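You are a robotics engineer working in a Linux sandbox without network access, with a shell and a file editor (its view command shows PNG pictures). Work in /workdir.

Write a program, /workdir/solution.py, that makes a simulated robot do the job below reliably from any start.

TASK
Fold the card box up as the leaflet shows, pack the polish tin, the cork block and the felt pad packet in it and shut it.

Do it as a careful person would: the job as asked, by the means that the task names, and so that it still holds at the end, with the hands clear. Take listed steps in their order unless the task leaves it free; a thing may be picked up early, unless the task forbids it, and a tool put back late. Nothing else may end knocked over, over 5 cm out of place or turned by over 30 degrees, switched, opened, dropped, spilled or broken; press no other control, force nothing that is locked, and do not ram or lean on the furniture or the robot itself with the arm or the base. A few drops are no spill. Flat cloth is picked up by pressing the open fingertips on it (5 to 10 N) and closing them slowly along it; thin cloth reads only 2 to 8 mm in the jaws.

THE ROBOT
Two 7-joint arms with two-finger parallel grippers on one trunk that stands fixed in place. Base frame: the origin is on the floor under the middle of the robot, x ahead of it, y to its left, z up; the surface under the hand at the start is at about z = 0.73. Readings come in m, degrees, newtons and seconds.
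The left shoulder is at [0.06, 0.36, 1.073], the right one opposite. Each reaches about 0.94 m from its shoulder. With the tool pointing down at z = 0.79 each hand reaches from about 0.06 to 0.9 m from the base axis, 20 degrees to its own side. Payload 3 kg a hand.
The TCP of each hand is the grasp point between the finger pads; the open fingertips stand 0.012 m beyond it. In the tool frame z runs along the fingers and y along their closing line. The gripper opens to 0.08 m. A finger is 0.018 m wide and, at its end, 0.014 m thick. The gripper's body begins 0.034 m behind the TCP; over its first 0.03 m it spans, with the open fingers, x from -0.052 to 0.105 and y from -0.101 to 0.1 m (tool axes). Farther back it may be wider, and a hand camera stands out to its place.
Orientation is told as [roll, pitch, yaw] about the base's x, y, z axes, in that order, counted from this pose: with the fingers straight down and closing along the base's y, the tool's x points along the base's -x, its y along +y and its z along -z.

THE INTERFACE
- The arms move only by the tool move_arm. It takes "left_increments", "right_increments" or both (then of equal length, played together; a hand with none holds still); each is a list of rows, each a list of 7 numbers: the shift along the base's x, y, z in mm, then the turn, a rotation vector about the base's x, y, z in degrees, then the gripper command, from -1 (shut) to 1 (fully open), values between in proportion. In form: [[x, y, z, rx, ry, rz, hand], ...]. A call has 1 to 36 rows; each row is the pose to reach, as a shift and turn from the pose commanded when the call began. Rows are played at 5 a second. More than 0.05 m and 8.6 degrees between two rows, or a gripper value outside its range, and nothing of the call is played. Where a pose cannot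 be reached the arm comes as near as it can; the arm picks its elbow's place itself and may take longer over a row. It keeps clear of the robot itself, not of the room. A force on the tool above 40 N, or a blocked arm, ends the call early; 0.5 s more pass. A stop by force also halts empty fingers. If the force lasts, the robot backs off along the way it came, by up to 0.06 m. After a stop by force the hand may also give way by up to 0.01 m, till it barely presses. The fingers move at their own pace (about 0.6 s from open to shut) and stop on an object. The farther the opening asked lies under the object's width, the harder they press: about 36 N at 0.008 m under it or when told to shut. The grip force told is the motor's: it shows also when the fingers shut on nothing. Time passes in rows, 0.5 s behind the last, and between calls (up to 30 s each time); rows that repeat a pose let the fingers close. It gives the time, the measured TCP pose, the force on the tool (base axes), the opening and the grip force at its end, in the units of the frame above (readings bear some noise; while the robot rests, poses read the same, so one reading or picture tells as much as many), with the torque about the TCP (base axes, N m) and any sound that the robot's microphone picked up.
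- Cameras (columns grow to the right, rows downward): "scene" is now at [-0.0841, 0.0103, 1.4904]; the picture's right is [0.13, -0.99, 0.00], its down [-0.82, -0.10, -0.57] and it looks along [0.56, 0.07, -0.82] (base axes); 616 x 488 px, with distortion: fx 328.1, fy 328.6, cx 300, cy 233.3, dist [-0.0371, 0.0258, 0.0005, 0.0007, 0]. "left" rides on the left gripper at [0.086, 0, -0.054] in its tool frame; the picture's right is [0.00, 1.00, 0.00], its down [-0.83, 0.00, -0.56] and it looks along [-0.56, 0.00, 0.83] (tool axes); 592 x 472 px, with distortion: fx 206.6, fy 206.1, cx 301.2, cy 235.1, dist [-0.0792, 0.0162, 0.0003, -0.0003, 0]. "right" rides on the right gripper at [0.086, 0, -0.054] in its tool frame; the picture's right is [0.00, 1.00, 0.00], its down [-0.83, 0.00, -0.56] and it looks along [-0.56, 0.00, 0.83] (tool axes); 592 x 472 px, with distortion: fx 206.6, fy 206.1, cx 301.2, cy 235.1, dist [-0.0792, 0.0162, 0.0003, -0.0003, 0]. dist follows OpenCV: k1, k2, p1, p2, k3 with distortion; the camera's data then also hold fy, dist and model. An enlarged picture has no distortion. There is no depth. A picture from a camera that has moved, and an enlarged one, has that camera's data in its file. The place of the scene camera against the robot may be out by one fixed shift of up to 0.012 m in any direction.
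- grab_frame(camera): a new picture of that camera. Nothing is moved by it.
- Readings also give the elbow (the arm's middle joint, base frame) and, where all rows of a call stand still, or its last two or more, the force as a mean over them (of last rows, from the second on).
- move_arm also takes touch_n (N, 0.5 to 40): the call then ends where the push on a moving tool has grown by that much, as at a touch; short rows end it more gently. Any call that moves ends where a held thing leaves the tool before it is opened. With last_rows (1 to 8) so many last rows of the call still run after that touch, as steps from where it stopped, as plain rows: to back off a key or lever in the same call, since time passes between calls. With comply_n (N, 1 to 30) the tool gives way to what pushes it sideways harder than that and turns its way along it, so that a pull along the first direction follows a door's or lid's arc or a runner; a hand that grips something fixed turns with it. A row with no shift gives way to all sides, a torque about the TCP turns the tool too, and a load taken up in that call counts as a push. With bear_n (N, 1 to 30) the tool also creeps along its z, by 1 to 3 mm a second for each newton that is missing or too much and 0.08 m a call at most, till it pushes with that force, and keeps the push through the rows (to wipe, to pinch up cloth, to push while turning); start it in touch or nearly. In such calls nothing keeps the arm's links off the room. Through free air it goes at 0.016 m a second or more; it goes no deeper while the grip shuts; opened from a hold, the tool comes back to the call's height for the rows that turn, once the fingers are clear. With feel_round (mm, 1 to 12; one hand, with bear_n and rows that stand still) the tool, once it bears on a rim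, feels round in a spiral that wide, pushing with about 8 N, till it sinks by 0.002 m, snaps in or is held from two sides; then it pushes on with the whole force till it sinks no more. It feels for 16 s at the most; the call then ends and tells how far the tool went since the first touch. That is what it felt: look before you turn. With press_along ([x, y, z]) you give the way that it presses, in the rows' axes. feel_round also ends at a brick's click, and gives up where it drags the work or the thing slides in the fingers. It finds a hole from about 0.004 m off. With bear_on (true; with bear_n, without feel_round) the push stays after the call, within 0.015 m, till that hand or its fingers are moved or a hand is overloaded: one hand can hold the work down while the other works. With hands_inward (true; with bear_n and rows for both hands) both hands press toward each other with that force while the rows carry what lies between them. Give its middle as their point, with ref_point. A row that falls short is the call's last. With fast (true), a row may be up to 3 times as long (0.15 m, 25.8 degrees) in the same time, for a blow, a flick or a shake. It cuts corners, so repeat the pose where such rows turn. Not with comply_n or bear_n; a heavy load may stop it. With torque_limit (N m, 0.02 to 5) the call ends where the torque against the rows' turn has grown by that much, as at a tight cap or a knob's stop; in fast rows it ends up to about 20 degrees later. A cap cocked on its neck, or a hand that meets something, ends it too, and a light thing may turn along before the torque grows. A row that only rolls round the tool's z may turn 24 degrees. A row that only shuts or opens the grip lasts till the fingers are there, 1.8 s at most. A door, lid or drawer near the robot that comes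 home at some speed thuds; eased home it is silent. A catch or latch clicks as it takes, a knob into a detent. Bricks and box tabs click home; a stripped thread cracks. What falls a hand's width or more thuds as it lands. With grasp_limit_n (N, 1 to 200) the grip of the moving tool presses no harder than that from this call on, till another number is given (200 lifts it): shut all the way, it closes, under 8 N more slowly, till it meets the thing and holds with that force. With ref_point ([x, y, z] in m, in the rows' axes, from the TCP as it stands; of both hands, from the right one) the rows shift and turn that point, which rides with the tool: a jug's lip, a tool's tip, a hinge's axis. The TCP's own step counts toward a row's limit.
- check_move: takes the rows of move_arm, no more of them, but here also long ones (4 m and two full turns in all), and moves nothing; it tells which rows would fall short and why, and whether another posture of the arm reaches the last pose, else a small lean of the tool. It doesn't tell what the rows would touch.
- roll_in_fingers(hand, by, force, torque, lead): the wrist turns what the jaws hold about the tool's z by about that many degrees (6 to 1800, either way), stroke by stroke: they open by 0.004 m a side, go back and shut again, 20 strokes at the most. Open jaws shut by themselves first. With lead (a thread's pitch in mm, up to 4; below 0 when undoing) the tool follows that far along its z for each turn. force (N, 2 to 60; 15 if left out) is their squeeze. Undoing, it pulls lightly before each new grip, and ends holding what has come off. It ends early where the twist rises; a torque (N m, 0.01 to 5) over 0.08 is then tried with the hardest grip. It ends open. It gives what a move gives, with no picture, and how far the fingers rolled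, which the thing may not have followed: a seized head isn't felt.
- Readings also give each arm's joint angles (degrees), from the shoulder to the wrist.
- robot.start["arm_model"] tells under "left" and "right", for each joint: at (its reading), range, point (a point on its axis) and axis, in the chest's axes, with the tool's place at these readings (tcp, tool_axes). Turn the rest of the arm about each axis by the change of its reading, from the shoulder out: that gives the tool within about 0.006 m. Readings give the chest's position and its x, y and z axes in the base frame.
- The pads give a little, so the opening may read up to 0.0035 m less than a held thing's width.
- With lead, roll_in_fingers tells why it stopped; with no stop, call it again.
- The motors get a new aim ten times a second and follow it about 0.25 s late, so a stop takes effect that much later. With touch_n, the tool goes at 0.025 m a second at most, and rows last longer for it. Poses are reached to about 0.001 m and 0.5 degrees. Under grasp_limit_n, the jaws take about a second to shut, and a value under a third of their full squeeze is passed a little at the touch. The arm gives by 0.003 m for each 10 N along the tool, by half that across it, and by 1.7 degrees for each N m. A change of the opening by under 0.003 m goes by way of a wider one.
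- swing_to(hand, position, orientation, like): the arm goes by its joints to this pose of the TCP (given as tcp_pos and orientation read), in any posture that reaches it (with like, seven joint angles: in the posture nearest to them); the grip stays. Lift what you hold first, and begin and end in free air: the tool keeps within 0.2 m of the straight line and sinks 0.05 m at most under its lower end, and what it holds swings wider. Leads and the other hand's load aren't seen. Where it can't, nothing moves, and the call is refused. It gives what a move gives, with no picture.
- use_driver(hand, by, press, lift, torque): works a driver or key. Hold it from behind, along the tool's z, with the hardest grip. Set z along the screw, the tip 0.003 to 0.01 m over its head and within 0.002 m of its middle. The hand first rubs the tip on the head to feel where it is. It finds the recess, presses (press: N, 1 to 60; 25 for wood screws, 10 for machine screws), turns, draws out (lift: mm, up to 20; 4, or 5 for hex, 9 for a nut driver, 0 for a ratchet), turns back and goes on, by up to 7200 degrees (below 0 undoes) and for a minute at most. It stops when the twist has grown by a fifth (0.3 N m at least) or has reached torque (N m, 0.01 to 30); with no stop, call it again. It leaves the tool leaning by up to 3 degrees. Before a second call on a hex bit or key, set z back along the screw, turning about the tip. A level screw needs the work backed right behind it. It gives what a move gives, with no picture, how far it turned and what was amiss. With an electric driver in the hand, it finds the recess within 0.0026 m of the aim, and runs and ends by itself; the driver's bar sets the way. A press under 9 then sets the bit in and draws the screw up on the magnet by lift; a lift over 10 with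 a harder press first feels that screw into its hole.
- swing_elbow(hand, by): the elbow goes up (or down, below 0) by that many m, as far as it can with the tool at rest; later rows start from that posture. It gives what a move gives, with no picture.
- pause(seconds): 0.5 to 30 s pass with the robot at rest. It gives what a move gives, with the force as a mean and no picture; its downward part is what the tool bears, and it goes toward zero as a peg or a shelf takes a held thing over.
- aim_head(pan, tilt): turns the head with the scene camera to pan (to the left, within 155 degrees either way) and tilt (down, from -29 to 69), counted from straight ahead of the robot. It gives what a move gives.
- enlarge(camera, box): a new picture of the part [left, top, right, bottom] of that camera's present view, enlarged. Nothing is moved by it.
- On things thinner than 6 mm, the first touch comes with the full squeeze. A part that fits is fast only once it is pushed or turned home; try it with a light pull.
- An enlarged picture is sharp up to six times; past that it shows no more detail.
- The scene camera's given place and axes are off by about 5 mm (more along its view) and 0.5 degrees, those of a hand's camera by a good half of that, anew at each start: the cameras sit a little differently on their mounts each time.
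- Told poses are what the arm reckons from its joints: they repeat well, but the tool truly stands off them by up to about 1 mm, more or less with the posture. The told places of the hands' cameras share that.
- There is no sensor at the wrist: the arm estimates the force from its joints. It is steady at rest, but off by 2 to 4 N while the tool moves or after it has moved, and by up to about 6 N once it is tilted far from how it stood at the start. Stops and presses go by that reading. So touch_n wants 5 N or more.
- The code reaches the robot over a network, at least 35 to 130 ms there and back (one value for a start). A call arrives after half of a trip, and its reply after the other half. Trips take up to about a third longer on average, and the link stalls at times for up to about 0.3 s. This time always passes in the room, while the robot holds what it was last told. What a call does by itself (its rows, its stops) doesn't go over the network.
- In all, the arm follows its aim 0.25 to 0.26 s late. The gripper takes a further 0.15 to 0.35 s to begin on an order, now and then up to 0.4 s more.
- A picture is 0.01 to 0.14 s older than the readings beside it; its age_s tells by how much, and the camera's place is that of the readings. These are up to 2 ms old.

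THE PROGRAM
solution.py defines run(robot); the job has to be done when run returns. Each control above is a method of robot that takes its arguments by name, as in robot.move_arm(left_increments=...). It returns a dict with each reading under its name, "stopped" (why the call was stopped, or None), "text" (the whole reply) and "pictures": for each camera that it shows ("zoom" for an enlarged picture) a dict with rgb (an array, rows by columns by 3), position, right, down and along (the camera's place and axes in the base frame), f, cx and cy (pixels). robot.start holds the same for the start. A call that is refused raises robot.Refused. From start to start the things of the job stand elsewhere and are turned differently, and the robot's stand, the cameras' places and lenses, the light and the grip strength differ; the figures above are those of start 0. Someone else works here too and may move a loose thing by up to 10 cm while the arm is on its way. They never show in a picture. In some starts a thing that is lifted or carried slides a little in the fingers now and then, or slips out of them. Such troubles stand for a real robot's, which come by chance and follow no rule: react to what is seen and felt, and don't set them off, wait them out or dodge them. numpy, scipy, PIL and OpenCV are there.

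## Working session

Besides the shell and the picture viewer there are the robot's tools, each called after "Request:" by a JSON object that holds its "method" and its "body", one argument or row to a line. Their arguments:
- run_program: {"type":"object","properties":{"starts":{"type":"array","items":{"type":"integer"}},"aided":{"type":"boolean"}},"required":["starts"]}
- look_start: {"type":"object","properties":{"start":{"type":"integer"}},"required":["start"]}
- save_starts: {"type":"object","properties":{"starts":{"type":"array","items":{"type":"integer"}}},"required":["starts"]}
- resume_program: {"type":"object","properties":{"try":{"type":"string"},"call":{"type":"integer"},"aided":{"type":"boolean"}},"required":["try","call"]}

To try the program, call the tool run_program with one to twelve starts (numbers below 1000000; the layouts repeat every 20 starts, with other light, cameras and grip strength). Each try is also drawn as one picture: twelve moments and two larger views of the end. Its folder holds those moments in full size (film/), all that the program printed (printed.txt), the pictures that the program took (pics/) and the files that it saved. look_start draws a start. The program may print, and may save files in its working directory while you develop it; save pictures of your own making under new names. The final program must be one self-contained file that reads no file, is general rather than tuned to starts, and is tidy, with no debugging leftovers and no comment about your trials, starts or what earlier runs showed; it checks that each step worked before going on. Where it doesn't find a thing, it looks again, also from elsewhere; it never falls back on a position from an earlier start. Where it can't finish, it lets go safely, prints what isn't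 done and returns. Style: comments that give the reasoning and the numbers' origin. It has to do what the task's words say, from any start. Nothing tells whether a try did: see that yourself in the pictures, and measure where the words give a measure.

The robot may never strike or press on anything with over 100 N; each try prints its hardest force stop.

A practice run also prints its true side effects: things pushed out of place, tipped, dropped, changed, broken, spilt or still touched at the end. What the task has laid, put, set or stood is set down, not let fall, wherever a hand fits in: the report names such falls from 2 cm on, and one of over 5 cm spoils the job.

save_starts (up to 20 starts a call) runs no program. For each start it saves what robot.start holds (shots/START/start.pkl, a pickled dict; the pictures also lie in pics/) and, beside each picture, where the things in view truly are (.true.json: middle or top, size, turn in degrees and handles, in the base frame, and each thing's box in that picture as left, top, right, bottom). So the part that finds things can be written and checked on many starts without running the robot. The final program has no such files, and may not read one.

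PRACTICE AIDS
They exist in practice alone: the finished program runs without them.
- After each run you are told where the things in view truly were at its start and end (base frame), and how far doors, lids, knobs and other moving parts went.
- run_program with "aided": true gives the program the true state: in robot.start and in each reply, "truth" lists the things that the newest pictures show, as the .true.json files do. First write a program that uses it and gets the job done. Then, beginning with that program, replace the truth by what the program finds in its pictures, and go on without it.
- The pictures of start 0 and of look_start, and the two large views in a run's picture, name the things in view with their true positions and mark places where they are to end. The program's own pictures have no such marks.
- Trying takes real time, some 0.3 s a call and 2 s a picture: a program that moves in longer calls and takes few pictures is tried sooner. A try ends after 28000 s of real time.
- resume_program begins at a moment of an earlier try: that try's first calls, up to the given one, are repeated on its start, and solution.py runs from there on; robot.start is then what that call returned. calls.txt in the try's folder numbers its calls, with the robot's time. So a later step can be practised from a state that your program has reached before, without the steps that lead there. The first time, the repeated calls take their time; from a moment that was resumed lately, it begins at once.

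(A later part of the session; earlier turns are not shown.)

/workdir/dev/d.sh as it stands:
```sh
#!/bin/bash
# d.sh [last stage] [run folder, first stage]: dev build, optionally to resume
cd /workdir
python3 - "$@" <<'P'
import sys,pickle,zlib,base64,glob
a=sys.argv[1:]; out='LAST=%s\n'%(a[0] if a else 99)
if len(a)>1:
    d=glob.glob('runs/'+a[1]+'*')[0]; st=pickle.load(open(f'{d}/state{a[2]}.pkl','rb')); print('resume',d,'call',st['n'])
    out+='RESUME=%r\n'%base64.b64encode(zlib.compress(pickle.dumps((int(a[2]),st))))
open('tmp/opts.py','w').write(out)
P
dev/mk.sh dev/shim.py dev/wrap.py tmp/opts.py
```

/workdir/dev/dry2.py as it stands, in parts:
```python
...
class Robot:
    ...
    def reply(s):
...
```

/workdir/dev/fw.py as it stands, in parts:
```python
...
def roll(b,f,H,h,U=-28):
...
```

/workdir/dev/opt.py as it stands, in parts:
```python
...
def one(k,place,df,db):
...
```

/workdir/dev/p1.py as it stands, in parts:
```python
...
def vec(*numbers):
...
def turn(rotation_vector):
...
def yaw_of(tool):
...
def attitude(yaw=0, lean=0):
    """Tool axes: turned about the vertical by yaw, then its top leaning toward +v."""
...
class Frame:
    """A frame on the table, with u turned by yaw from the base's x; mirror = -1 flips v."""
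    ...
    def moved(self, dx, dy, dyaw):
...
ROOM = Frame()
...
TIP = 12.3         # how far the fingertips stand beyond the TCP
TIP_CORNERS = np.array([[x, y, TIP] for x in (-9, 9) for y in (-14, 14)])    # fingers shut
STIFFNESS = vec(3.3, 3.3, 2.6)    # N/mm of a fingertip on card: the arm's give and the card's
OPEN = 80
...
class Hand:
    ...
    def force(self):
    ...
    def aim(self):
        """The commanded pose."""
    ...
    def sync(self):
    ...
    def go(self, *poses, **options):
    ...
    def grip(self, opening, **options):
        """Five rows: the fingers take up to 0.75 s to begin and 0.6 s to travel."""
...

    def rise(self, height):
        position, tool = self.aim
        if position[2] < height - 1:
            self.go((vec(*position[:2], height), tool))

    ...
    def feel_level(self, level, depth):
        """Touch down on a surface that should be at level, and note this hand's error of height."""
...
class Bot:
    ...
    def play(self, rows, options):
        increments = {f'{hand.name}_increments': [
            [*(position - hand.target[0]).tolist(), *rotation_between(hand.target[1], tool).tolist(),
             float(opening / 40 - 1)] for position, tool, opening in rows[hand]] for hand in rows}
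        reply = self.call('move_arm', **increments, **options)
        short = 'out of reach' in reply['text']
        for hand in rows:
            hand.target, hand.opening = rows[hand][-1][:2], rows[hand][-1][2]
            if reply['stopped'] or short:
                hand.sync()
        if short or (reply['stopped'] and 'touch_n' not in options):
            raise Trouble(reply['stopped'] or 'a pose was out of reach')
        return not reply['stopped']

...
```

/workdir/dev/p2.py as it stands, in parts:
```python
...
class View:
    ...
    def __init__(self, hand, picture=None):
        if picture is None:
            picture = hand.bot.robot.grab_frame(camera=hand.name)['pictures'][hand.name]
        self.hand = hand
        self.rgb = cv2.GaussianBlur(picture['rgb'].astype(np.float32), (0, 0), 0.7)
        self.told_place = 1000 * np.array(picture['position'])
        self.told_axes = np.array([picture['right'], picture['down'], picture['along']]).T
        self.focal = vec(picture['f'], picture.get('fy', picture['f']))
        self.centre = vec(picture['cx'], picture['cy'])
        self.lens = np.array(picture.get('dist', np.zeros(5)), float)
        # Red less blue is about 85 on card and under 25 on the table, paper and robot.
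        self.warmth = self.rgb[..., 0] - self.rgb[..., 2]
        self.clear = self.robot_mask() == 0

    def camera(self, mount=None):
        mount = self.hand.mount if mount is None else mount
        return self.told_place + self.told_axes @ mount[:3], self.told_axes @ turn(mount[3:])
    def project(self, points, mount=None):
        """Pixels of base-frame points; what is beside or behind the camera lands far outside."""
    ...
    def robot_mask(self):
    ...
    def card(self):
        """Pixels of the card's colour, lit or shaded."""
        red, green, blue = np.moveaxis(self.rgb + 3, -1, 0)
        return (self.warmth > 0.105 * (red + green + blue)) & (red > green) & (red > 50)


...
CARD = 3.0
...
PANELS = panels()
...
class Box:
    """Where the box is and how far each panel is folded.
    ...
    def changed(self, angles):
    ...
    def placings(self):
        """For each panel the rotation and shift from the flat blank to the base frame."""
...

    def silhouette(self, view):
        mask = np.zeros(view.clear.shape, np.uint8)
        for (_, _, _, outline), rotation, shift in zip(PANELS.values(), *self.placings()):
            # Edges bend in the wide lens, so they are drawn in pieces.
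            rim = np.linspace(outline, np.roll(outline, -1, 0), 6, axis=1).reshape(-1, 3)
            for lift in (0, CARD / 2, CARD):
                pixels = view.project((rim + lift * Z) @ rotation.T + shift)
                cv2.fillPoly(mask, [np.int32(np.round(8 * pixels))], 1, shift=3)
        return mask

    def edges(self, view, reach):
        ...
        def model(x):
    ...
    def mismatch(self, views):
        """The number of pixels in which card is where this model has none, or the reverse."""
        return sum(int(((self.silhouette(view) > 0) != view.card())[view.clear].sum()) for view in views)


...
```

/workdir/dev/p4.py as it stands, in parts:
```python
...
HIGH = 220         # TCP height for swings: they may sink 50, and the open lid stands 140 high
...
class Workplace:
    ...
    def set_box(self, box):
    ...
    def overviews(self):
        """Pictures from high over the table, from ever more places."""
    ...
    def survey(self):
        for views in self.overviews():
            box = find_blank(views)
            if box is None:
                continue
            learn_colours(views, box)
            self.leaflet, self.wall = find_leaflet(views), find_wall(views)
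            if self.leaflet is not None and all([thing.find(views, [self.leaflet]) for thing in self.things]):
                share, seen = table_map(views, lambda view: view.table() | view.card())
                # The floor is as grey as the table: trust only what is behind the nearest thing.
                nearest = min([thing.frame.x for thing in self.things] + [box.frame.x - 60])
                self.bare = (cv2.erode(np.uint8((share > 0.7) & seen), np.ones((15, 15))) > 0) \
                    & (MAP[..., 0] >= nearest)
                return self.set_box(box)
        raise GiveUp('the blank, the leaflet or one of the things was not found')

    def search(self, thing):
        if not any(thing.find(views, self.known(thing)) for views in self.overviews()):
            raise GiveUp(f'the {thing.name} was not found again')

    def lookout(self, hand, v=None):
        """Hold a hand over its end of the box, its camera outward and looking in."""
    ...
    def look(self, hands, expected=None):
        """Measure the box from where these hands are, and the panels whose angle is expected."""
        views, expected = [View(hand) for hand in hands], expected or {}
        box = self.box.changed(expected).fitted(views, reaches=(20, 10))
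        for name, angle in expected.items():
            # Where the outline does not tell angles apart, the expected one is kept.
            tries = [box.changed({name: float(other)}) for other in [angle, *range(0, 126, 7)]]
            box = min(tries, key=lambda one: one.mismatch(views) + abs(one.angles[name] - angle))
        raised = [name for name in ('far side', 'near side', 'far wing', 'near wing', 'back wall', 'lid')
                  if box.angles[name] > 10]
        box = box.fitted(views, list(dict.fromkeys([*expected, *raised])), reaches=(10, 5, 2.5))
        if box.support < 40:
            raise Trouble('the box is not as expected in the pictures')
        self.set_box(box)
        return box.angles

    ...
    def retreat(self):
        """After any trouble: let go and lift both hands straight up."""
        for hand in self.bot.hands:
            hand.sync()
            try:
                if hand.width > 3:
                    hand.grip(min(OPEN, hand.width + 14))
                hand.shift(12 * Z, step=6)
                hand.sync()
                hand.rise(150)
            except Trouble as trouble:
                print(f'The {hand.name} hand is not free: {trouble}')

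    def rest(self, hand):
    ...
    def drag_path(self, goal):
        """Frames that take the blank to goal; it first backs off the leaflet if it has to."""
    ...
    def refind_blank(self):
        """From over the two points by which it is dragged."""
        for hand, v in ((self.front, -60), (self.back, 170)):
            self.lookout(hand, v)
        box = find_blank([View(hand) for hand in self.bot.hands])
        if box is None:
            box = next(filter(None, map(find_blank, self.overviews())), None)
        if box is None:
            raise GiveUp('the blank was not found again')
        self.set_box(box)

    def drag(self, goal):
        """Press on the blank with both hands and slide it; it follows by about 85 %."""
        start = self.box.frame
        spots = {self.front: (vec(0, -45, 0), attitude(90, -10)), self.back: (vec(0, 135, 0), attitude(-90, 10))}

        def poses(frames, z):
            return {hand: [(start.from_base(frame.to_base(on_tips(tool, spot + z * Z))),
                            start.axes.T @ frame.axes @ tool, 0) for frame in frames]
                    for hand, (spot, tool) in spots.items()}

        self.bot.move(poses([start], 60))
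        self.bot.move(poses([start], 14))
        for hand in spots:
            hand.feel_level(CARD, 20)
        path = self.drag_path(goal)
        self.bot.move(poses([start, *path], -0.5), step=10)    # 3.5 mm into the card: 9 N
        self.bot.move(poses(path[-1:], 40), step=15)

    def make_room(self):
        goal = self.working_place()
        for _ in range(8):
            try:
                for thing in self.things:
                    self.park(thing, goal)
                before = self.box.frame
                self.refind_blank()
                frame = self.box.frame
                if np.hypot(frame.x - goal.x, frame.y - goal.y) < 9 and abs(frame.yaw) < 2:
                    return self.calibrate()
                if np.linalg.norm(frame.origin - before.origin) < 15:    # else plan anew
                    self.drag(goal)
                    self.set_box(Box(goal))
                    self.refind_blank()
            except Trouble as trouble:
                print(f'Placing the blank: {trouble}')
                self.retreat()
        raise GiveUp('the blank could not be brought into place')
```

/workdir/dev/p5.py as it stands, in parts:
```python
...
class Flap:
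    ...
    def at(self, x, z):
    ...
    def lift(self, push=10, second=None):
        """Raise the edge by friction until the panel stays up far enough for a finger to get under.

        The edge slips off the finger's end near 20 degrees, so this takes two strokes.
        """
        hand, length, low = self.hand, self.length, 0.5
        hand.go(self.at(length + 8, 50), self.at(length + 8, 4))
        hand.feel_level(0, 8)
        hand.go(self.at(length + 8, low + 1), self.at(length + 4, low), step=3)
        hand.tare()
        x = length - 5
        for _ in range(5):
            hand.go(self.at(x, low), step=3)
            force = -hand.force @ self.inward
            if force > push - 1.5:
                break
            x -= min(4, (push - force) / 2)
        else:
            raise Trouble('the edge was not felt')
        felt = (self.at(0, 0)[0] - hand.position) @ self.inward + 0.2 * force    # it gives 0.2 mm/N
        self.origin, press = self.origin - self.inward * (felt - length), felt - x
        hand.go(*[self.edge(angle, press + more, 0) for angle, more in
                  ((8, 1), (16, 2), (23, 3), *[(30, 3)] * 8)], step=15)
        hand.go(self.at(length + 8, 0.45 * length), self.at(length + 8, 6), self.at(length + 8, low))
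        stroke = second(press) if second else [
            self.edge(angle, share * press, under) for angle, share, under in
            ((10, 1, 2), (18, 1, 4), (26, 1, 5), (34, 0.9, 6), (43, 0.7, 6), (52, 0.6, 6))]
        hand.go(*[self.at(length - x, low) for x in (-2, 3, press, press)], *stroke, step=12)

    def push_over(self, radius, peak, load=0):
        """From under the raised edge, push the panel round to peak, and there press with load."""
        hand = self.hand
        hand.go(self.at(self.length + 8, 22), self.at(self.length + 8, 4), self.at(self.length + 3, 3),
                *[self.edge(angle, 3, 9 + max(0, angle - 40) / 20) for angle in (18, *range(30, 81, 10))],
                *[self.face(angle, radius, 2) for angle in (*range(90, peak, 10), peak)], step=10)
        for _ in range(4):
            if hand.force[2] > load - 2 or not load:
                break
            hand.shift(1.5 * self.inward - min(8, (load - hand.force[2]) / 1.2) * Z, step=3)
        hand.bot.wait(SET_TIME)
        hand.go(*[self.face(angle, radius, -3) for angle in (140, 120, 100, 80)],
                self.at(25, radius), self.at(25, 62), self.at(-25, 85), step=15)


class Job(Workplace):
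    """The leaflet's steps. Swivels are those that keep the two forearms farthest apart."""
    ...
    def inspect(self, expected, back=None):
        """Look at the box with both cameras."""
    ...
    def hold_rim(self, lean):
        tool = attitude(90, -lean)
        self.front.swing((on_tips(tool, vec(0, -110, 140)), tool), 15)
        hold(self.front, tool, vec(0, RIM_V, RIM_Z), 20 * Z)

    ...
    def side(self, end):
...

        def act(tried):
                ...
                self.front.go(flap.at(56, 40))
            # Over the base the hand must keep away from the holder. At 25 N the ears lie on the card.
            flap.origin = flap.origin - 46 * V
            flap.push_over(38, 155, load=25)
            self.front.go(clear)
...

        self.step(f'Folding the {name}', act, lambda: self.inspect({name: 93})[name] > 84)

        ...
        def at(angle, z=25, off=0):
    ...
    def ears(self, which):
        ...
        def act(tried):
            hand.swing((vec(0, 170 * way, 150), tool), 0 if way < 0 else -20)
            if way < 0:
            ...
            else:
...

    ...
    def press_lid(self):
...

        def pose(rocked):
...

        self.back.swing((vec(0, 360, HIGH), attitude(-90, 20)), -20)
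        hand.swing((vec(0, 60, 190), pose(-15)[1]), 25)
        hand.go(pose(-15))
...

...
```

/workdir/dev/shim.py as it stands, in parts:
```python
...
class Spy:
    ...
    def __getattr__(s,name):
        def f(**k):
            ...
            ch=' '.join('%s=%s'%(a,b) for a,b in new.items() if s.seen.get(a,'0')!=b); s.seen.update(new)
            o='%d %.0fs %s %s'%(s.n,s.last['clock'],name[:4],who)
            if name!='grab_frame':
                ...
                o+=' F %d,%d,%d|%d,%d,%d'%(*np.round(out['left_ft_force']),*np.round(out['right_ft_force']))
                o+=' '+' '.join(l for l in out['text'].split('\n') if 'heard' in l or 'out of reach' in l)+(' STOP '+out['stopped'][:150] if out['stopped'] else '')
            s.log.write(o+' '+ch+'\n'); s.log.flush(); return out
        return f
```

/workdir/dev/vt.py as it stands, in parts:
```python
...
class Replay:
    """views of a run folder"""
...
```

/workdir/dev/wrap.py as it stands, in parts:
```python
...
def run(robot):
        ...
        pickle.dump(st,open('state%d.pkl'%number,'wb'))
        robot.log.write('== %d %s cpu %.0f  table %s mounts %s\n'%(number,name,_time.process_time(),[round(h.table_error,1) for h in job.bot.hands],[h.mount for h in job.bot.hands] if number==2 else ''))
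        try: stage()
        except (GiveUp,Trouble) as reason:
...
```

View /workdir/tmp/m.png

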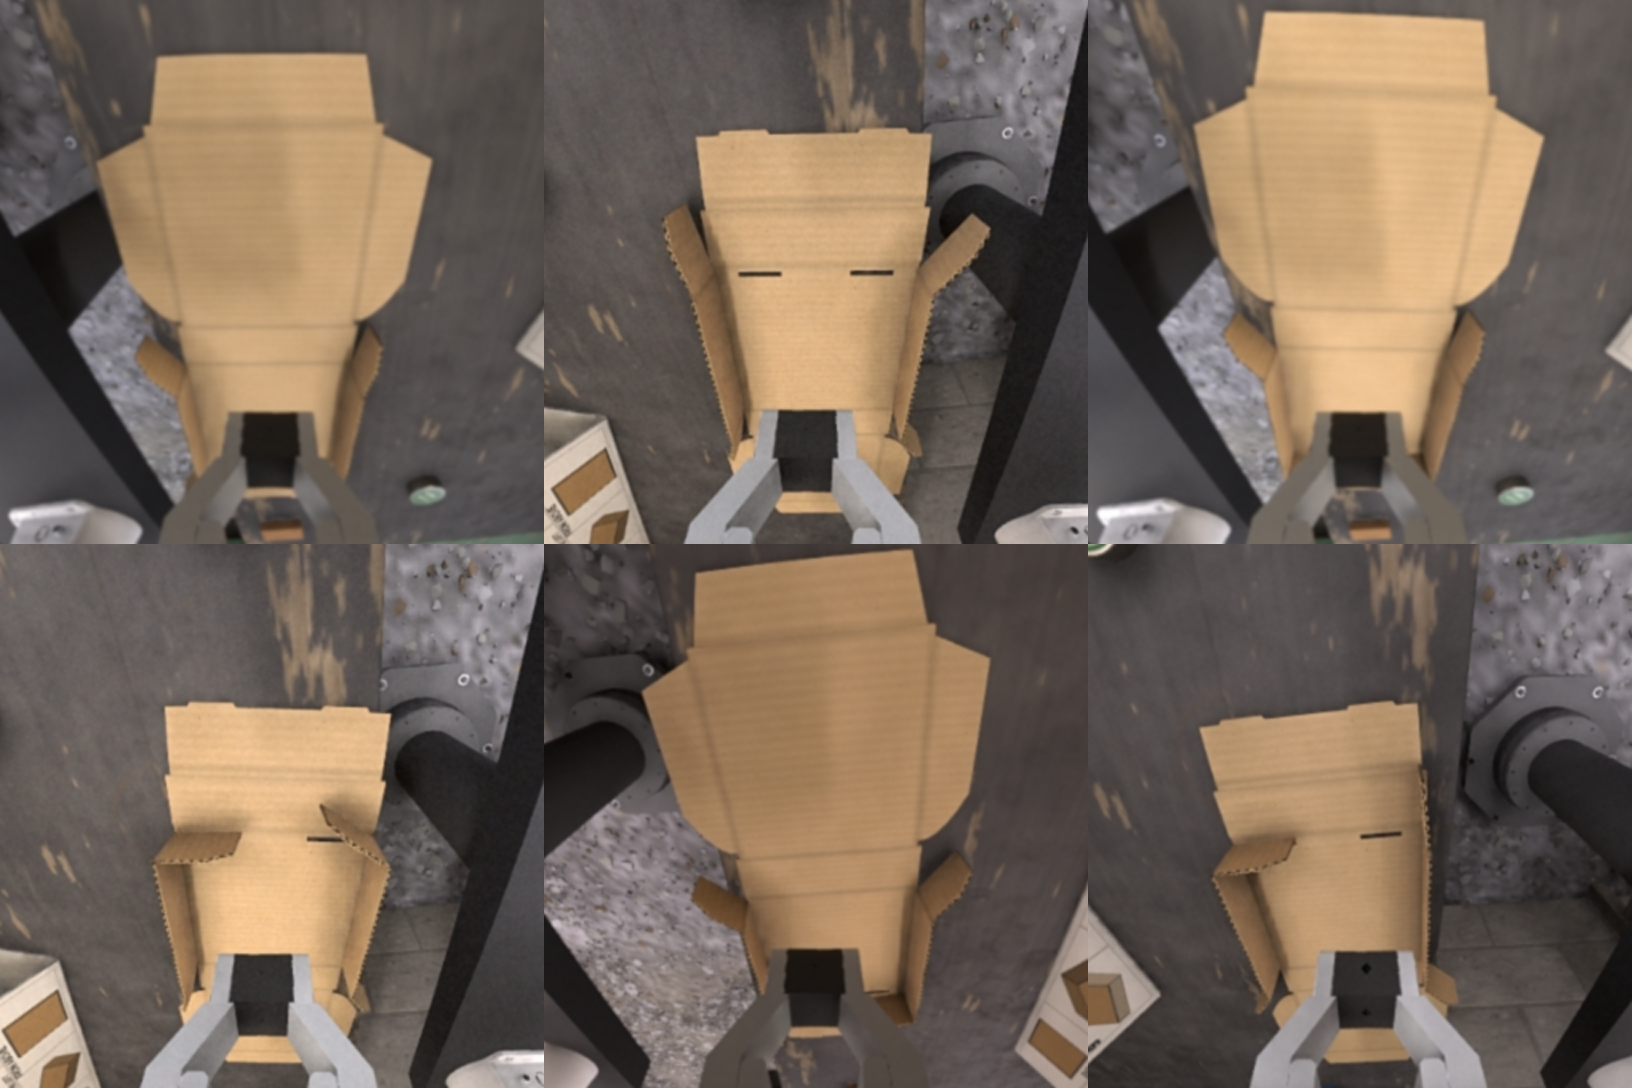

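```bash
cd /workdir; cat > tmp/ed.py <<'E'
def sub(p,*pairs):
    p='/workdir/dev/'+p; s=open(p).read()
    for a,b in zip(pairs[::2],pairs[1::2]):
        if s.count(a)!=1: print('!!! count',s.count(a),a[:70])
        s=s.replace(a,b)
    open(p,'w').write(s)
E
python3 - <<'E'
import sys; sys.path.insert(0,'/workdir/tmp')
from ed import sub
sub('p1.py','STIFFNESS = vec(3.3, 3.3, 2.6)','STIFFNESS = vec(2.5, 2.5, 1.9)',
"""            if reply['stopped'] or short:
                hand.sync()
""","""        # A stop ends the other hand's push too.
        for hand in self.hands if reply['stopped'] else rows if short else ():
            hand.sync()
""")
sub('p2.py',"""    def silhouette(self, view):
        mask = np.zeros(view.clear.shape, np.uint8)
        for (_, _, _, outline), rotation, shift in zip(PANELS.values(), *self.placings()):
            # Edges bend in the wide lens, so they are drawn in pieces.
            rim = np.linspace(outline, np.roll(outline, -1, 0), 6, axis=1).reshape(-1, 3)
            for lift in (0, CARD / 2, CARD):
                pixels = view.project((rim + lift * Z) @ rotation.T + shift)
                cv2.fillPoly(mask, [np.int32(np.round(8 * pixels))], 1, shift=3)
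        return mask
""","""    def drawing(self, view):
        \"\"\"For each pixel the number, from 1, of the highest panel that it shows.\"\"\"
        faces = []
        for (_, _, _, outline), rotation, shift in zip(PANELS.values(), *self.placings()):
            # Edges bend in the wide lens, so they are drawn in pieces.
            rim = np.linspace(outline, np.roll(outline, -1, 0), 6, axis=1).reshape(-1, 3)
            faces.append((rim + vec(0, CARD / 2, CARD)[:, None, None] * Z) @ rotation.T + shift)
        numbers = np.zeros(view.clear.shape, np.uint8)
        for number in sorted(range(len(faces)), key=lambda one: faces[one][..., 2].mean()):
            for pixels in view.project(faces[number]):
                cv2.fillPoly(numbers, [np.int32(np.round(8 * pixels))], number + 1, shift=3)
        return numbers

    def silhouette(self, view):
        return np.uint8(self.drawing(view) > 0)
""",
'''        """The number of pixels in which card is where this model has none, or the reverse."""
        return sum(int(((self.silhouette(view) > 0) != view.card())[view.clear].sum()) for view in views)
''','''        """The number of pixels that speak against this model.

        Those in which card is where it has none, or the reverse, and those that are not of
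        their panel's shade: an upright panel is about a quarter darker than a level one.
        """
        count = 0
        for view in views:
            numbers, card = self.drawing(view), view.card()
            count += ((numbers > 0) != card)[view.clear].sum()
            both = (numbers > 0) & card & view.clear
            numbers, shade = numbers[both], np.log(view.rgb[both, 1] + 3)
            usual = np.bincount(numbers, shade) / np.maximum(1, np.bincount(numbers))
            count += np.minimum(1, ((shade - usual[numbers]) / 0.25) ** 2).sum()
        return count
''',
"""        self.clear = self.robot_mask() == 0
""","""        self.clear = self.robot_mask() == 0
        red, green, blue = np.moveaxis(self.rgb + 3, -1, 0)
        self.tan = (self.warmth > 0.105 * (red + green + blue)) & (red > green) & (red > 50)
""",
"""        red, green, blue = np.moveaxis(self.rgb + 3, -1, 0)
        return (self.warmth > 0.105 * (red + green + blue)) & (red > green) & (red > 50)
""","""        return self.tan
""")
sub('p4.py',"""            tries = [box.changed({name: float(other)}) for other in [angle, *range(0, 126, 7)]]
""","""            lowest = -48 if 'ear' in name else 0
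            tries = [box.changed({name: float(other)}) for other in [angle, *range(lowest, 126, 6)]]
""","Where the outline does not tell","Where the pictures do not tell",
'''        """After any trouble: let go and lift both hands straight up."""
        for hand in self.bot.hands:
            hand.sync()
            try:
                if hand.width > 3:
                    hand.grip(min(OPEN, hand.width + 14))
                hand.shift(12 * Z, step=6)
                hand.sync()
                hand.rise(150)
            except Trouble as trouble:
                print(f'The {hand.name} hand is not free: {trouble}')
''','''        """After any trouble: let go, lift the hands straight up and part them."""
        def lift(hand):
            if hand.width > 3 and hand.aim[0][2] < 100:
                hand.grip(min(OPEN, hand.width + 14))
            hand.rise(min(170, hand.aim[0][2] + 12), step=6)
            hand.rise(170)

        def part(hand):
            position, tool = hand.aim
            hand.go((vec(position[0], position[1] + np.clip(300 * hand.arm.side - position[1], -120, 120), HIGH), tool))

        # One arm may be in the other's way, so each has a second turn.
        for move in (lift, part, self.rest):
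            waiting = list(self.bot.hands)
            for hand in self.bot.hands * 2:
                if hand in waiting:
                    hand.frame = ROOM
                    hand.sync()
                    try:
                        move(hand)
                        waiting.remove(hand)
                    except Trouble as trouble:
                        print(f'The {hand.name} hand is not free: {trouble}')
        if self.box:
            self.set_box(self.box)
''',
"((self.front, -60), (self.back, 170))","((self.back, 240), (self.front, -60))",
"""{self.front: (vec(0, -45, 0), attitude(90, -10)), self.back: (vec(0, 135, 0), attitude(-90, 10))}""",
"""{self.front: (vec(0, -50, 0), attitude(90, -10)), self.back: (vec(0, 240, 0), attitude(-90, 10))}""",
"""        path = self.drag_path(goal)
        self.bot.move(poses([start, *path], -0.5), step=10)    # 3.5 mm into the card: 9 N
""","""        beyond = goal.moved(*0.15 * vec(goal.x - start.x, goal.y - start.y, goal.yaw - start.yaw))
        path = self.drag_path(beyond)
        self.bot.move(poses([start, *path], -0.5), step=10)    # 3.5 mm into the card: 7 N
""",
"""                    self.drag(goal)
                    self.set_box(Box(goal))
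                    self.refind_blank()
            except Trouble as trouble:
                print(f'Placing the blank: {trouble}')
                self.retreat()
""","""                    self.drag(goal)
                    self.set_box(Box(goal))
                    self.refind_blank()
            except Trouble as trouble:
                print(f'Placing the blank: {trouble}')
                self.retreat()
                self.search_blank()
""",
"""        if box is None:
            box = next(filter(None, map(find_blank, self.overviews())), None)
        if box is None:
""","""        self.set_box(box) if box else self.search_blank()

    def search_blank(self):
        box = next(filter(None, map(find_blank, self.overviews())), None)
        if box is None:
""",
"""        self.set_box(box)

    # ------------------------------------------------------------------------ room to move""","""        self.set_box(box)
        for hand, v in ((self.front, -50), (self.back, 240)):
            hand.go((vec(0, v, CARD + TIP + 50), attitude(yaw_of(hand.aim[1]))))
            hand.shift(-42 * Z)
            hand.feel_level(CARD, 14)
            hand.rise(130)

    # ------------------------------------------------------------------------ room to move""",
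"""        for hand in spots:
            hand.feel_level(CARD, 20)
""","""        for hand in spots:
            hand.feel_level(CARD, 20)
""")
sub('p1.py',"""    def rise(self, height):
        position, tool = self.aim
        if position[2] < height - 1:
            self.go((vec(*position[:2], height), tool))""","""    def rise(self, height, **options):
        position, tool = self.aim
        if position[2] < height - 1:
            self.go((vec(*position[:2], height), tool), **options)""")
sub('p5.py',"""        hand, length, low = self.hand, self.length, 0.5
        hand.go(self.at(length + 8, 50), self.at(length + 8, 4))
        hand.feel_level(0, 8)
        hand.go(self.at(length + 8, low + 1), self.at(length + 4, low), step=3)
""","""        hand, length, low = self.hand, self.length, 0.8
        hand.go(self.at(length + 8, 50), self.at(length + 8, 8), self.at(length + 8, 3),
                self.at(length + 7, low), self.at(length + 4, low))
""",
"""    def push_over(self, radius, peak, load=0):
        \"\"\"From under the raised edge, push the panel round to peak, and there press with load.\"\"\"""",
"""    def push_over(self, radius, peak, press=0):
        \"\"\"From under the raised edge, push the panel round to peak, and aim press mm deeper.\"\"\"""",
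"""        for _ in range(4):
            if hand.force[2] > load - 2 or not load:
                break
            hand.shift(1.5 * self.inward - min(8, (load - hand.force[2]) / 1.2) * Z, step=3)
""","""        if press:
            hand.shift(1.5 * self.inward - press * Z, step=3)
""",
"flap.push_over(38, 155, load=25)","flap.push_over(38, 155, press=5.5)",
"""# Over the base the hand must keep away from the holder. At 25 N the ears lie on the card.""",
"""# Over the base the hand must keep away from the holder. The ears meet the card at 136
            # degrees and bend back; the last stretch takes 22 N, to which the arm gives way.""",
"vec(0, -110, 140)), tool), 15)","vec(0, -110, 140)), tool), 45)",
"0 if way < 0 else -20)","0 if way < 0 else 20)",
"pose(-15)[1]), 25)","pose(-15)[1]), 45)",
"self.inspect({name: 93})[name] > 84","self.inspect({name: 88})[name] > 83")
E
cat > tmp/lk.py <<'E'
import sys; sys.path.insert(0,'/workdir/dev')
from vt import *
def look(d,ns,state,exp):
    R=Replay(d); vs=[R.view(n) for n in ns]; st=pickle.load(open(R.d+'/state%d.pkl'%state,'rb'))
    for h,x in zip(R.bot.hands,st['hands']): h.table_error,h.mount,h.card_colour,_=x
    job=S.Job.__new__(S.Job); job.bot=R.bot; job.set_box(S.Box(S.Frame(*st['box'][0]),st['box'][1]))
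    V=S.View; S.View=lambda h:vs.pop(0); t=time.time()
    try: a=job.look(list(ns),exp)
    finally: S.View=V
    print(d,ns,{k:round(x) for k,x in a.items() if x},job.box.frame.origin,round(job.box.frame.yaw,1),job.box.support,'%.1fs'%(time.time()-t)); return job
if __name__=='__main__':
    E={'far front ear':84,'near front ear':84}
    look('033_start0',(140,141),4,E); look('033_start14',(257,258),4,E); look('033_start0',(121,122),4,E); look('033_start0',(164,165),5,{'front wall':40})
E
python3 tmp/lk.py; for k in 6 7 8 13; do python3 dev/opt.py $k "[0]" "[0]"; done
```

```text
033_start0 (140, 141) {'far side': 84, 'far front ear': 78, 'near side': 88, 'near front ear': 54} [396.1 -84.2 730. ] -8.1 277 0.4s
033_start14 (257, 258) {'far side': 87, 'far front ear': 83, 'near side': 95, 'near front ear': 5} [553.4 -81.9 730. ] 2.5 271 0.4s
033_start0 (121, 122) {'far side': 86, 'far front ear': -12, 'near side': 92, 'near front ear': -35} [ 393.6 -104.9  730. ] -6.6 274 0.4s
033_start0 (164, 165) {'front wall': 36, 'far side': 85, 'far front ear': 83, 'near side': 84, 'near front ear': 83} [393.4 -59.3 730. ] -19.5 271 0.2s
6   0   0 g 69 y501 s31 e 0 | g 52 y482 s22 e 0 | g 25 y485 s12 e 0
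7   0   0 g 92 y505 s35 e 0 | g 92 y489 s23 e 0 | g 92 y516 s12 e 0
8   0   0 g 27 y481 s19 e 0 | g 22 y501 s11 e 0 | g 13 y537 s 4 e 0
13   0   0 g 32 y550 s35 e 0 | g 34 y527 s23 e 0 | g 37 y509 s12 e 0
```

```bash
cd /workdir; python3 - <<'E'
import sys; sys.path.insert(0,'/workdir/tmp')
from ed import sub
sub('p5.py',"press=5.5)","press=5.5 + 3 * tried)")
sub('shim.py',"""            s.log.write(o+' '+ch+'\\n')""","""                o=o.replace('stopped in row','row').replace('the force on the tool','F').split('; the commanded')[0]
                open('joints.txt','a').write('%d %s %s\\n'%(s.n,out['left_joint angles'],out['right_joint angles']))
            s.log.write(o+' '+ch+'\\n')""",
"o='%d %.0fs %s %s'%(s.n,s.last['clock'],name[:4],who)","o='%d %s %s'%(s.n,'' if name=='move_arm' else name[:4],'/'.join([w for w in who.split('/') if w not in('act','step','swing','move_thing','make_room','wait','check')][:2]))",
"if 'heard' in l or 'out of reach' in l)","if 'heard' in l or 'out of reach' in l)[:160]")
sub('wrap.py',"'== %d %s cpu %.0f  table %s mounts %s\\n'%(number,name,_time.process_time(),[round(h.table_error,1) for h in job.bot.hands],[h.mount for h in job.bot.hands] if number==2 else '')","'== %d %s t=%.0f %s\\n'%(number,name,robot.last['clock'],[(h.mount,float(round(h.table_error,1))) for h in job.bot.hands] if number==2 else '')")
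E
cat > dev/lg.sh <<'E'
#!/bin/bash
# lg.sh run from to : log of stages from..to
sed -n "/^== $2 /,/^== $(( ${3:-$2}+1 )) /p" /workdir/runs/$1/log.txt | grep -v ' grab \| lookout/\| rise/\| let_go' | cut -c1-${4:-200}
E
chmod +x dev/lg.sh; python3 dev/dry2.py "[1,0]"; dev/d.sh
```

```text
1 goal [530. 110.] wall 705.0 cork 661,-219>660,-370
  t 566 calls 275 ymax 599
0 goal [ 405. -110.] wall 645.0 cork 361,-336>380,-410
  t 562 calls 276 ymax 576
    1:park/take* gap 382 ymax 495 slack 1 err -0 leaf 319 box 99
    1:park/take gap 419 ymax 495 slack 1 err 0 leaf 399 box 99
    4:ears gap 44 ymax 480 slack 3 err 0 leaf 208 box 99
    8:lid_flap gap 14 ymax 520 slack 15 err 0 leaf 256 box 99
```

Request:
{"method": "run_program", "body": {
  "starts": [2,1,0,14],
  "aided": true
}}

```text
start 2: the program ran to its end; ended at 658 s after 392 calls; force stops 0; side effects: none; picture: runs/034_start2/film.png
truly, at the start (base frame, m): card box middle [0.624, 0.066, 0.731], turned 12.0 degrees; polish tin middle [0.788, -0.149, 0.74], turned -154.0 degrees; card box inside top [0.624, 0.068, 0.733], turned 12.0 degrees; cork block middle [0.675, -0.195, 0.739], turned 176.0 degrees; felt pad packet middle [0.622, 0.607, 0.74], turned 67.0 degrees; card box lid middle [0.579, 0.288, 0.731], turned to 0.0 degrees (shut 90.0, open 0.0); card box lid flap middle [0.558, 0.391, 0.731], turned to 0.0 degrees (shut 90.0, open 0.0); card box left lid wing middle [0.48, 0.27, 0.731], turned to 0.0 degrees (shut 90.0, open 0.0); card box right lid wing middle [0.677, 0.311, 0.731], turned to 0.0 degrees (shut 90.0, open 0.0); card box back wall middle [0.601, 0.179, 0.731], turned to -0.0 degrees (shut 90.0, open 0.0); card box left back ear middle [0.493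, 0.157, 0.731], turned to 0.0 degrees (shut 90.0, open 0.0); card box right back ear middle [0.709, 0.201, 0.731], turned to 0.0 degrees (shut 90.0, open 0.0); card box inner wall middle [0.659, -0.101, 0.731], turned to 0.0 degrees (shut 90.0, open 0.0); card box left front ear middle [0.54, -0.071, 0.731], turned to -0.0 degrees (shut 90.0, open 0.0); card box wall top middle [0.653, -0.074, 0.731], turned to -0.0 degrees (shut 90.0, open 0.0); card box front wall middle [0.648, -0.047, 0.731], turned to -0.0 degrees (shut 90.0, open 0.0)
truly, at the end (base frame, m): card box middle [0.519, -0.109, 0.731], turned 3.0 degrees; polish tin middle [0.788, -0.149, 0.74], turned -154.0 degrees; card box inside top [0.519, -0.108, 0.733], turned 3.0 degrees; cork block middle [0.759, -0.262, 0.739], turned 179.0 degrees; felt pad packet middle [0.622, 0.607, 0.74], turned 67.0 degrees; card box lid flap middle [0.503, 0.196, 0.84], turned to 1.2 degrees (shut 90.0, open 0.0); card box wall top middle [0.524, -0.198, 0.779], turned to 93.5 degrees (shut 90.0, open 0.0); card box left lid wing middle [0.429, 0.093, 0.807], turned to 98.8 degrees (shut 90.0, open 0.0); card box front wall middle [0.524, -0.201, 0.756], turned to 89.4 degrees (shut 90.0, open 0.0); card box inner wall middle [0.524, -0.194, 0.755], turned to 85.6 degrees (shut 90.0, open 0.0); card box lid middle [0.508, 0.103, 0.789], turned to 8.4 degrees (shut 90.0, open 0.0); card box left side middle [0.433, -0.114, 0.756], turned to 89.7 degrees (shut 90.0, open 0.0); card box right lid wing middle [0.587, 0.101, 0.807], turned to 98.1 degrees (shut 90.0, open 0.0); card box left back ear middle [0.455, -0.022, 0.756], turned to 85.1 degrees (shut 90.0, open 0.0); card box right side middle [0.606, -0.105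, 0.756], turned to 89.6 degrees (shut 90.0, open 0.0)
truly, parts that move: card box lid turns from 90 (shut) to 0 (open) degrees: 0 at the start, -0.9 to 31.8 on the way, 8.4 at the end; card box lid flap turns from 90 (shut) to 0 (open) degrees: 0 at the start, 0 to 1.5 on the way, 1.2 at the end; card box left lid wing turns from 90 (shut) to 0 (open) degrees: 0 at the start, -1.3 to 170.1 on the way, 98.8 at the end; card box right lid wing turns from 90 (shut) to 0 (open) degrees: 0 at the start, 0 to 169.1 on the way, 98.1 at the end; card box back wall turns from 90 (shut) to 0 (open) degrees: -0 at the start, -0.3 to 25.8 on the way, 20.1 at the end; card box left back ear turns from 90 (shut) to 0 (open) degrees: 0 at the start, -63.5 to 149.2 on the way, 85.1 at the end; card box right back ear turns from 90 (shut) to 0 (open) degrees: 0 at the start, -37 to 145.9 on the way, 83.4 at the end; card box inner wall turns from 90 (shut) to 0 (open) degrees: 0 at the start, -1.2 to 109 on the way, 85.6 at the end
Moving the cork block: stopped in row 8 (right hand): the held thing left the tool; the commanded pose is now the measured one
Folding the wings and the flap: the box is not as expected in the pictures
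Folding the wings and the flap: the edge was not felt
Folding the wings and the flap: the edge was not felt
Stopped: the wings and the flap Folding the wings and the flap did not work

start 1: the program ran to its end; ended at 625 s after 358 calls; force stops 1, the hardest at 40 N; side effects: none; picture: runs/034_start1/film.png
truly, at the start (base frame, m): card box middle [0.619, 0.207, 0.731], turned 172.0 degrees; polish tin middle [0.764, -0.22, 0.74], turned 79.0 degrees; card box inside top [0.619, 0.205, 0.733], turned 172.0 degrees; cork block middle [0.659, -0.213, 0.739], turned 84.0 degrees; felt pad packet middle [0.587, 0.492, 0.74], turned 114.0 degrees; card box right front ear middle [0.527, 0.339, 0.731], turned to -0.0 degrees (shut 90.0, open 0.0); card box lid flap middle [0.571, -0.122, 0.731], turned to 0.0 degrees (shut 90.0, open 0.0); card box right side middle [0.51, 0.223, 0.731], turned to 0.0 degrees (shut 90.0, open 0.0); card box left lid wing middle [0.685, -0.035, 0.731], turned to 0.0 degrees (shut 90.0, open 0.0); card box front wall middle [0.636, 0.322, 0.731], turned to -0.0 degrees (shut 90.0, open 0.0); card box wall top middle [0.64, 0.349, 0.731], turned to -0.0 degrees (shut 90.0, open 0.0); card box lid middle [0.586, -0.017, 0.731], turned to 0.0 degrees (shut 90.0, open 0.0); card box inner wall middle [0.644, 0.375, 0.731], turned to 0.0 degrees (shut 90.0, open 0.0); card box right back ear middle [0.493, 0.109, 0.731], turned to 0.0 degrees (shut 90.0, open 0.0); card box right lid wing middle [0.486, -0.005, 0.731], turned to 0.0 degrees (shut 90.0, open 0.0); card box back wall middle [0.602, 0.093, 0.731], turned to -0.0 degrees (shut 90.0, open 0.0)
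truly, at the end (base frame, m): card box middle [0.54, 0.096, 0.731], turned 167.0 degrees; polish tin middle [0.764, -0.22, 0.74], turned 79.0 degrees; card box inside top [0.54, 0.094, 0.733], turned 167.0 degrees; cork block middle [0.655, -0.37, 0.739], turned 91.0 degrees; felt pad packet middle [0.587, 0.492, 0.74], turned 114.0 degrees; card box lid flap middle [0.476, -0.18, 0.845], turned to 84.8 degrees (shut 90.0, open 0.0); card box right lid wing middle [0.416, -0.089, 0.806], turned to 98.7 degrees (shut 90.0, open 0.0); card box right front ear middle [0.504, 0.197, 0.756], turned to 85.9 degrees (shut 90.0, open 0.0); card box inner wall middle [0.562, 0.19, 0.782], turned to 63.4 degrees (shut 90.0, open 0.0); card box wall top middle [0.568, 0.213, 0.773], turned to 50.5 degrees (shut 90.0, open 0.0); card box lid middle [0.491, -0.112, 0.788], turned to 6.2 degrees (shut 90.0, open 0.0); card box left lid wing middle [0.57, -0.125, 0.806], turned to 98.4 degrees (shut 90.0, open 0.0); card box right side middle [0.455, 0.116, 0.756], turned to 88.2 degrees (shut 90.0, open 0.0); card box front wall middle [0.564, 0.2, 0.75], turned to 51.5 degrees (shut 90.0, open 0.0); card box left front ear middle [0.618, 0.171, 0.757], turned to 84.7 degrees (shut 90.0, open 0.0); card box right back ear middle [0.461, 0.021, 0.756], turned to 84.8 degrees (shut 90.0, open 0.0)
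truly, parts that move: card box right front ear turns from 90 (shut) to 0 (open) degrees: -0 at the start, -65.5 to 149.4 on the way, 85.9 at the end; card box lid flap turns from 90 (shut) to 0 (open) degrees: 0 at the start, 0 to 147.2 on the way, 84.8 at the end; card box right side turns from 90 (shut) to 0 (open) degrees: 0 at the start, -0.4 to 156.9 on the way, 88.2 at the end; card box left lid wing turns from 90 (shut) to 0 (open) degrees: 0 at the start, 0 to 169.8 on the way, 98.4 at the end; card box front wall turns from 90 (shut) to 0 (open) degrees: -0 at the start, -0 to 90.7 on the way, 51.5 at the end; card box wall top turns from 90 (shut) to 0 (open) degrees: -0 at the start, -0 to 96.6 on the way, 50.5 at the end; card box lid turns from 90 (shut) to 0 (open) degrees: 0 at the start, -2 to 26.9 on the way, 6.2 at the end; card box inner wall turns from 90 (shut) to 0 (open) degrees: 0 at the start, -1.2 to 109.5 on the way, 63.4 at the end
Rolling in the inner wall: there is nothing under the holding hand
Folding the wings and the flap: stopped in row 4 (left hand): the force on the tool passed its limit at 40 N (the readings are from after the stop); the commanded pose is now the measured one
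The left hand is not free: stopped in row 2 (left hand): the arm was blocked (hand on something outside); the commanded pose is now the measured one
Folding the wings and the flap: the box is not as expected in the pictures
Stopped: the wings and the flap Folding the wings and the flap did not work

start 0: the program ran to its end; ended at 597 s after 343 calls; force stops 0; side effects: none; picture: runs/034_start0/film.png
truly, at the start (base frame, m): card box middle [0.466, -0.038, 0.731], turned -1.0 degrees; polish tin middle [0.607, -0.302, 0.74], turned 137.0 degrees; card box inside top [0.466, -0.036, 0.733], turned -1.0 degrees; cork block middle [0.368, -0.333, 0.739], turned 13.0 degrees; felt pad packet middle [0.453, 0.5, 0.74], turned 62.0 degrees; card box right lid wing middle [0.57, 0.19, 0.731], turned to 0.0 degrees (shut 90.0, open 0.0); card box right back ear middle [0.578, 0.076, 0.731], turned to 0.0 degrees (shut 90.0, open 0.0); leaflet middle [0.818, 0.144, 0.863], turned -107.0 degrees; card box lid middle [0.469, 0.188, 0.731], turned to 0.0 degrees (shut 90.0, open 0.0); card box back wall middle [0.468, 0.078, 0.731], turned to -0.0 degrees (shut 90.0, open 0.0); card box lid flap middle [0.471, 0.294, 0.731], turned to 0.0 degrees (shut 90.0, open 0.0); card box right front ear middle [0.575, -0.157, 0.731], turned to -0.0 degrees (shut 90.0, open 0.0); card box right side middle [0.577, -0.04, 0.731], turned to 0.0 degrees (shut 90.0, open 0.0); card box inner wall middle [0.464, -0.208, 0.731], turned to 0.0 degrees (shut 90.0, open 0.0); card box wall top middle [0.464, -0.181, 0.731], turned to -0.0 degrees (shut 90.0, open 0.0); card box left lid wing middle [0.368, 0.193, 0.731], turned to 0.0 degrees (shut 90.0, open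 0.0)
truly, at the end (base frame, m): card box middle [0.394, -0.104, 0.731], turned 0.0 degrees; polish tin middle [0.607, -0.302, 0.74], turned 137.0 degrees; card box inside top [0.394, -0.103, 0.733], turned 0.0 degrees; cork block middle [0.377, -0.41, 0.739], turned 0.0 degrees; felt pad packet middle [0.453, 0.5, 0.74], turned 62.0 degrees; card box lid flap middle [0.393, 0.204, 0.836], turned to 1.2 degrees (shut 90.0, open 0.0); card box wall top middle [0.395, -0.193, 0.779], turned to 94.4 degrees (shut 90.0, open 0.0); card box front wall middle [0.395, -0.196, 0.756], turned to 89.4 degrees (shut 90.0, open 0.0); card box inner wall middle [0.395, -0.189, 0.755], turned to 84.8 degrees (shut 90.0, open 0.0); card box left lid wing middle [0.314, 0.104, 0.806], turned to 98.4 degrees (shut 90.0, open 0.0); card box lid middle [0.393, 0.109, 0.788], turned to 6.6 degrees (shut 90.0, open 0.0); card box right lid wing middle [0.473, 0.104, 0.806], turned to 99.0 degrees (shut 90.0, open 0.0); card box left side middle [0.308, -0.105, 0.756], turned to 89.9 degrees (shut 90.0, open 0.0); card box right side middle [0.481, -0.104, 0.756], turned to 89.9 degrees (shut 90.0, open 0.0); card box left back ear middle [0.334, -0.014, 0.755], turned to 84.4 degrees (shut 90.0, open 0.0); card box right back ear middle [0.454, -0.013, 0.756], turned to 84.6 degrees (shut 90.0, open 0.0)
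truly, parts that move: card box right lid wing turns from 90 (shut) to 0 (open) degrees: 0 at the start, 0 to 170.6 on the way, 99 at the end; card box right back ear turns from 90 (shut) to 0 (open) degrees: 0 at the start, -63.5 to 148.6 on the way, 84.6 at the end; card box lid turns from 90 (shut) to 0 (open) degrees: 0 at the start, -1 to 27.5 on the way, 6.6 at the end; card box back wall turns from 90 (shut) to 0 (open) degrees: -0 at the start, -0.5 to 26.2 on the way, 20.4 at the end; card box lid flap turns from 90 (shut) to 0 (open) degrees: 0 at the start, 0 to 1.5 on the way, 1.2 at the end; card box right front ear turns from 90 (shut) to 0 (open) degrees: -0 at the start, -63.6 to 148.5 on the way, 89.6 at the end; card box right side turns from 90 (shut) to 0 (open) degrees: 0 at the start, 0 to 156.3 on the way, 89.9 at the end; card box inner wall turns from 90 (shut) to 0 (open) degrees: 0 at the start, -1.2 to 105.2 on the way, 84.8 at the end
Folding the wings and the flap: the box is not as expected in the pictures
Folding the wings and the flap: the edge was not felt
The left hand is not free: stopped in row 3 (left hand): the arm was blocked (forearm on something outside); the commanded pose is now the measured one
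The right hand is not free: stopped in row 2 (left hand): the arm was blocked (forearm on something outside); the commanded pose is now the measured one
The left hand is not free: stopped in row 2 (left hand): the arm was blocked (forearm on something outside); the commanded pose is now the measured one
The left hand is not free: a pose was out of reach
The left hand is not free: a pose was out of reach
Folding the wings and the flap: the edge was not felt
The left hand is not free: stopped in row 3 (left hand): the arm was blocked (forearm on something outside); the commanded pose is now the measured one
The left hand is not free: stopped in row 2 (left hand): the arm was blocked (forearm on something outside); the commanded pose is now the measured one
The left hand is not free: stopped in row 2 (left hand): the arm was blocked (forearm on something outside); the commanded pose is now the measured one
The left hand is not free: a pose was out of reach
Stopped: the wings and the flap Folding the wings and the flap did not work

start 14: the program ran to its end; ended at 457 s after 295 calls; force stops 1, the hardest at 40 N; side effects: none; picture: runs/034_start14/film.png
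truly, at the start (base frame, m): card box middle [0.585, -0.096, 0.731], turned 18.0 degrees; polish tin middle [0.547, -0.355, 0.74], turned 42.0 degrees; card box inside top [0.585, -0.095, 0.733], turned 18.0 degrees; cork block middle [0.601, -0.5, 0.739], turned 160.0 degrees; felt pad packet middle [0.622, 0.309, 0.74], turned 10.0 degrees; card box inner wall middle [0.638, -0.258, 0.731], turned to 0.0 degrees (shut 90.0, open 0.0); card box left front ear middle [0.516, -0.242, 0.731], turned to -0.0 degrees (shut 90.0, open 0.0); card box wall top middle [0.629, -0.233, 0.731], turned to -0.0 degrees (shut 90.0, open 0.0); card box front wall middle [0.621, -0.207, 0.731], turned to -0.0 degrees (shut 90.0, open 0.0); card box back wall middle [0.55, 0.014, 0.731], turned to -0.0 degrees (shut 90.0, open 0.0); card box right back ear middle [0.655, 0.047, 0.731], turned to 0.0 degrees (shut 90.0, open 0.0); card box lid middle [0.516, 0.119, 0.731], turned to -0.0 degrees (shut 90.0, open 0.0); card box right lid wing middle [0.611, 0.153, 0.731], turned to 0.0 degrees (shut 90.0, open 0.0); card box left back ear middle [0.445, -0.021, 0.731], turned to 0.0 degrees (shut 90.0, open 0.0); card box right side middle [0.691, -0.062, 0.731], turned to 0.0 degrees (shut 90.0, open 0.0); card box left lid wing middle [0.419, 0.091, 0.731], turned to 0.0 degrees (shut 90.0, open 0.0)
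truly, at the end (base frame, m): card box middle [0.519, -0.253, 0.732], turned 6.0 degrees; polish tin middle [0.668, -0.4, 0.74], turned 42.0 degrees; card box inside top [0.519, -0.251, 0.733], turned 6.0 degrees; cork block middle [0.601, -0.5, 0.739], turned 160.0 degrees; felt pad packet middle [0.639, 0.4, 0.74], turned 0.0 degrees; card box left side middle [0.433, -0.261, 0.756], turned to 89.5 degrees (shut 90.0, open 0.0); card box left front ear middle [0.471, -0.348, 0.756], turned to 85.9 degrees (shut 90.0, open 0.0); card box inner wall middle [0.53, -0.358, 0.779], turned to 65.1 degrees (shut 90.0, open 0.0); card box wall top middle [0.532, -0.38, 0.766], turned to 49.7 degrees (shut 90.0, open 0.0); card box front wall middle [0.53, -0.362, 0.747], turned to 40.8 degrees (shut 90.0, open 0.0); card box left back ear middle [0.408, -0.152, 0.756], turned to -31.7 degrees (shut 90.0, open 0.0); card box right front ear middle [0.587, -0.338, 0.757], turned to 83.4 degrees (shut 90.0, open 0.0); card box right side middle [0.606, -0.244, 0.756], turned to 87.3 degrees (shut 90.0, open 0.0); card box back wall middle [0.508, -0.137, 0.732], turned to -0.7 degrees (shut 90.0, open 0.0); card box lid flap middle [0.486, 0.078, 0.732], turned to 0.9 degrees (shut 90.0, open 0.0); card box right back ear middle [0.606, -0.13, 0.755], turned to -23.9 degrees (shut 90.0, open 0.0)
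truly, parts that move: card box inner wall turns from 90 (shut) to 0 (open) degrees: 0 at the start, -1.3 to 110.2 on the way, 65.1 at the end; card box left front ear turns from 90 (shut) to 0 (open) degrees: -0 at the start, -64.3 to 150.3 on the way, 85.9 at the end; card box wall top turns from 90 (shut) to 0 (open) degrees: -0 at the start, -0 to 93.9 on the way, 49.7 at the end; card box front wall turns from 90 (shut) to 0 (open) degrees: -0 at the start, -0 to 90.7 on the way, 40.8 at the end; card box back wall turns from 90 (shut) to 0 (open) degrees: -0 at the start, -2.6 to 1.7 on the way, -0.7 at the end; card box right back ear turns from 90 (shut) to 0 (open) degrees: 0 at the start, -55 to 0.2 on the way, -23.9 at the end; card box lid turns from 90 (shut) to 0 (open) degrees: -0 at the start, -2 to 2 on the way, 0.5 at the end; card box right lid wing turns from 90 (shut) to 0 (open) degrees: 0 at the start, 0 to 1.1 on the way, 1.1 at the end
Rolling in the inner wall: there is nothing under the holding hand
Rolling in the inner wall: the box is not as expected in the pictures
Rolling in the inner wall: stopped in row 5 (right hand): the held thing left the tool; the commanded pose is now the measured one
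Rolling in the inner wall: stopped in row 5 (right hand): the force on the tool passed its limit at 40 N (the readings are from after the stop); the commanded pose is now the measured one
Rolling in the inner wall: the box is not as expected in the pictures
Stopped: the front wall Rolling in the inner wall did not work
```

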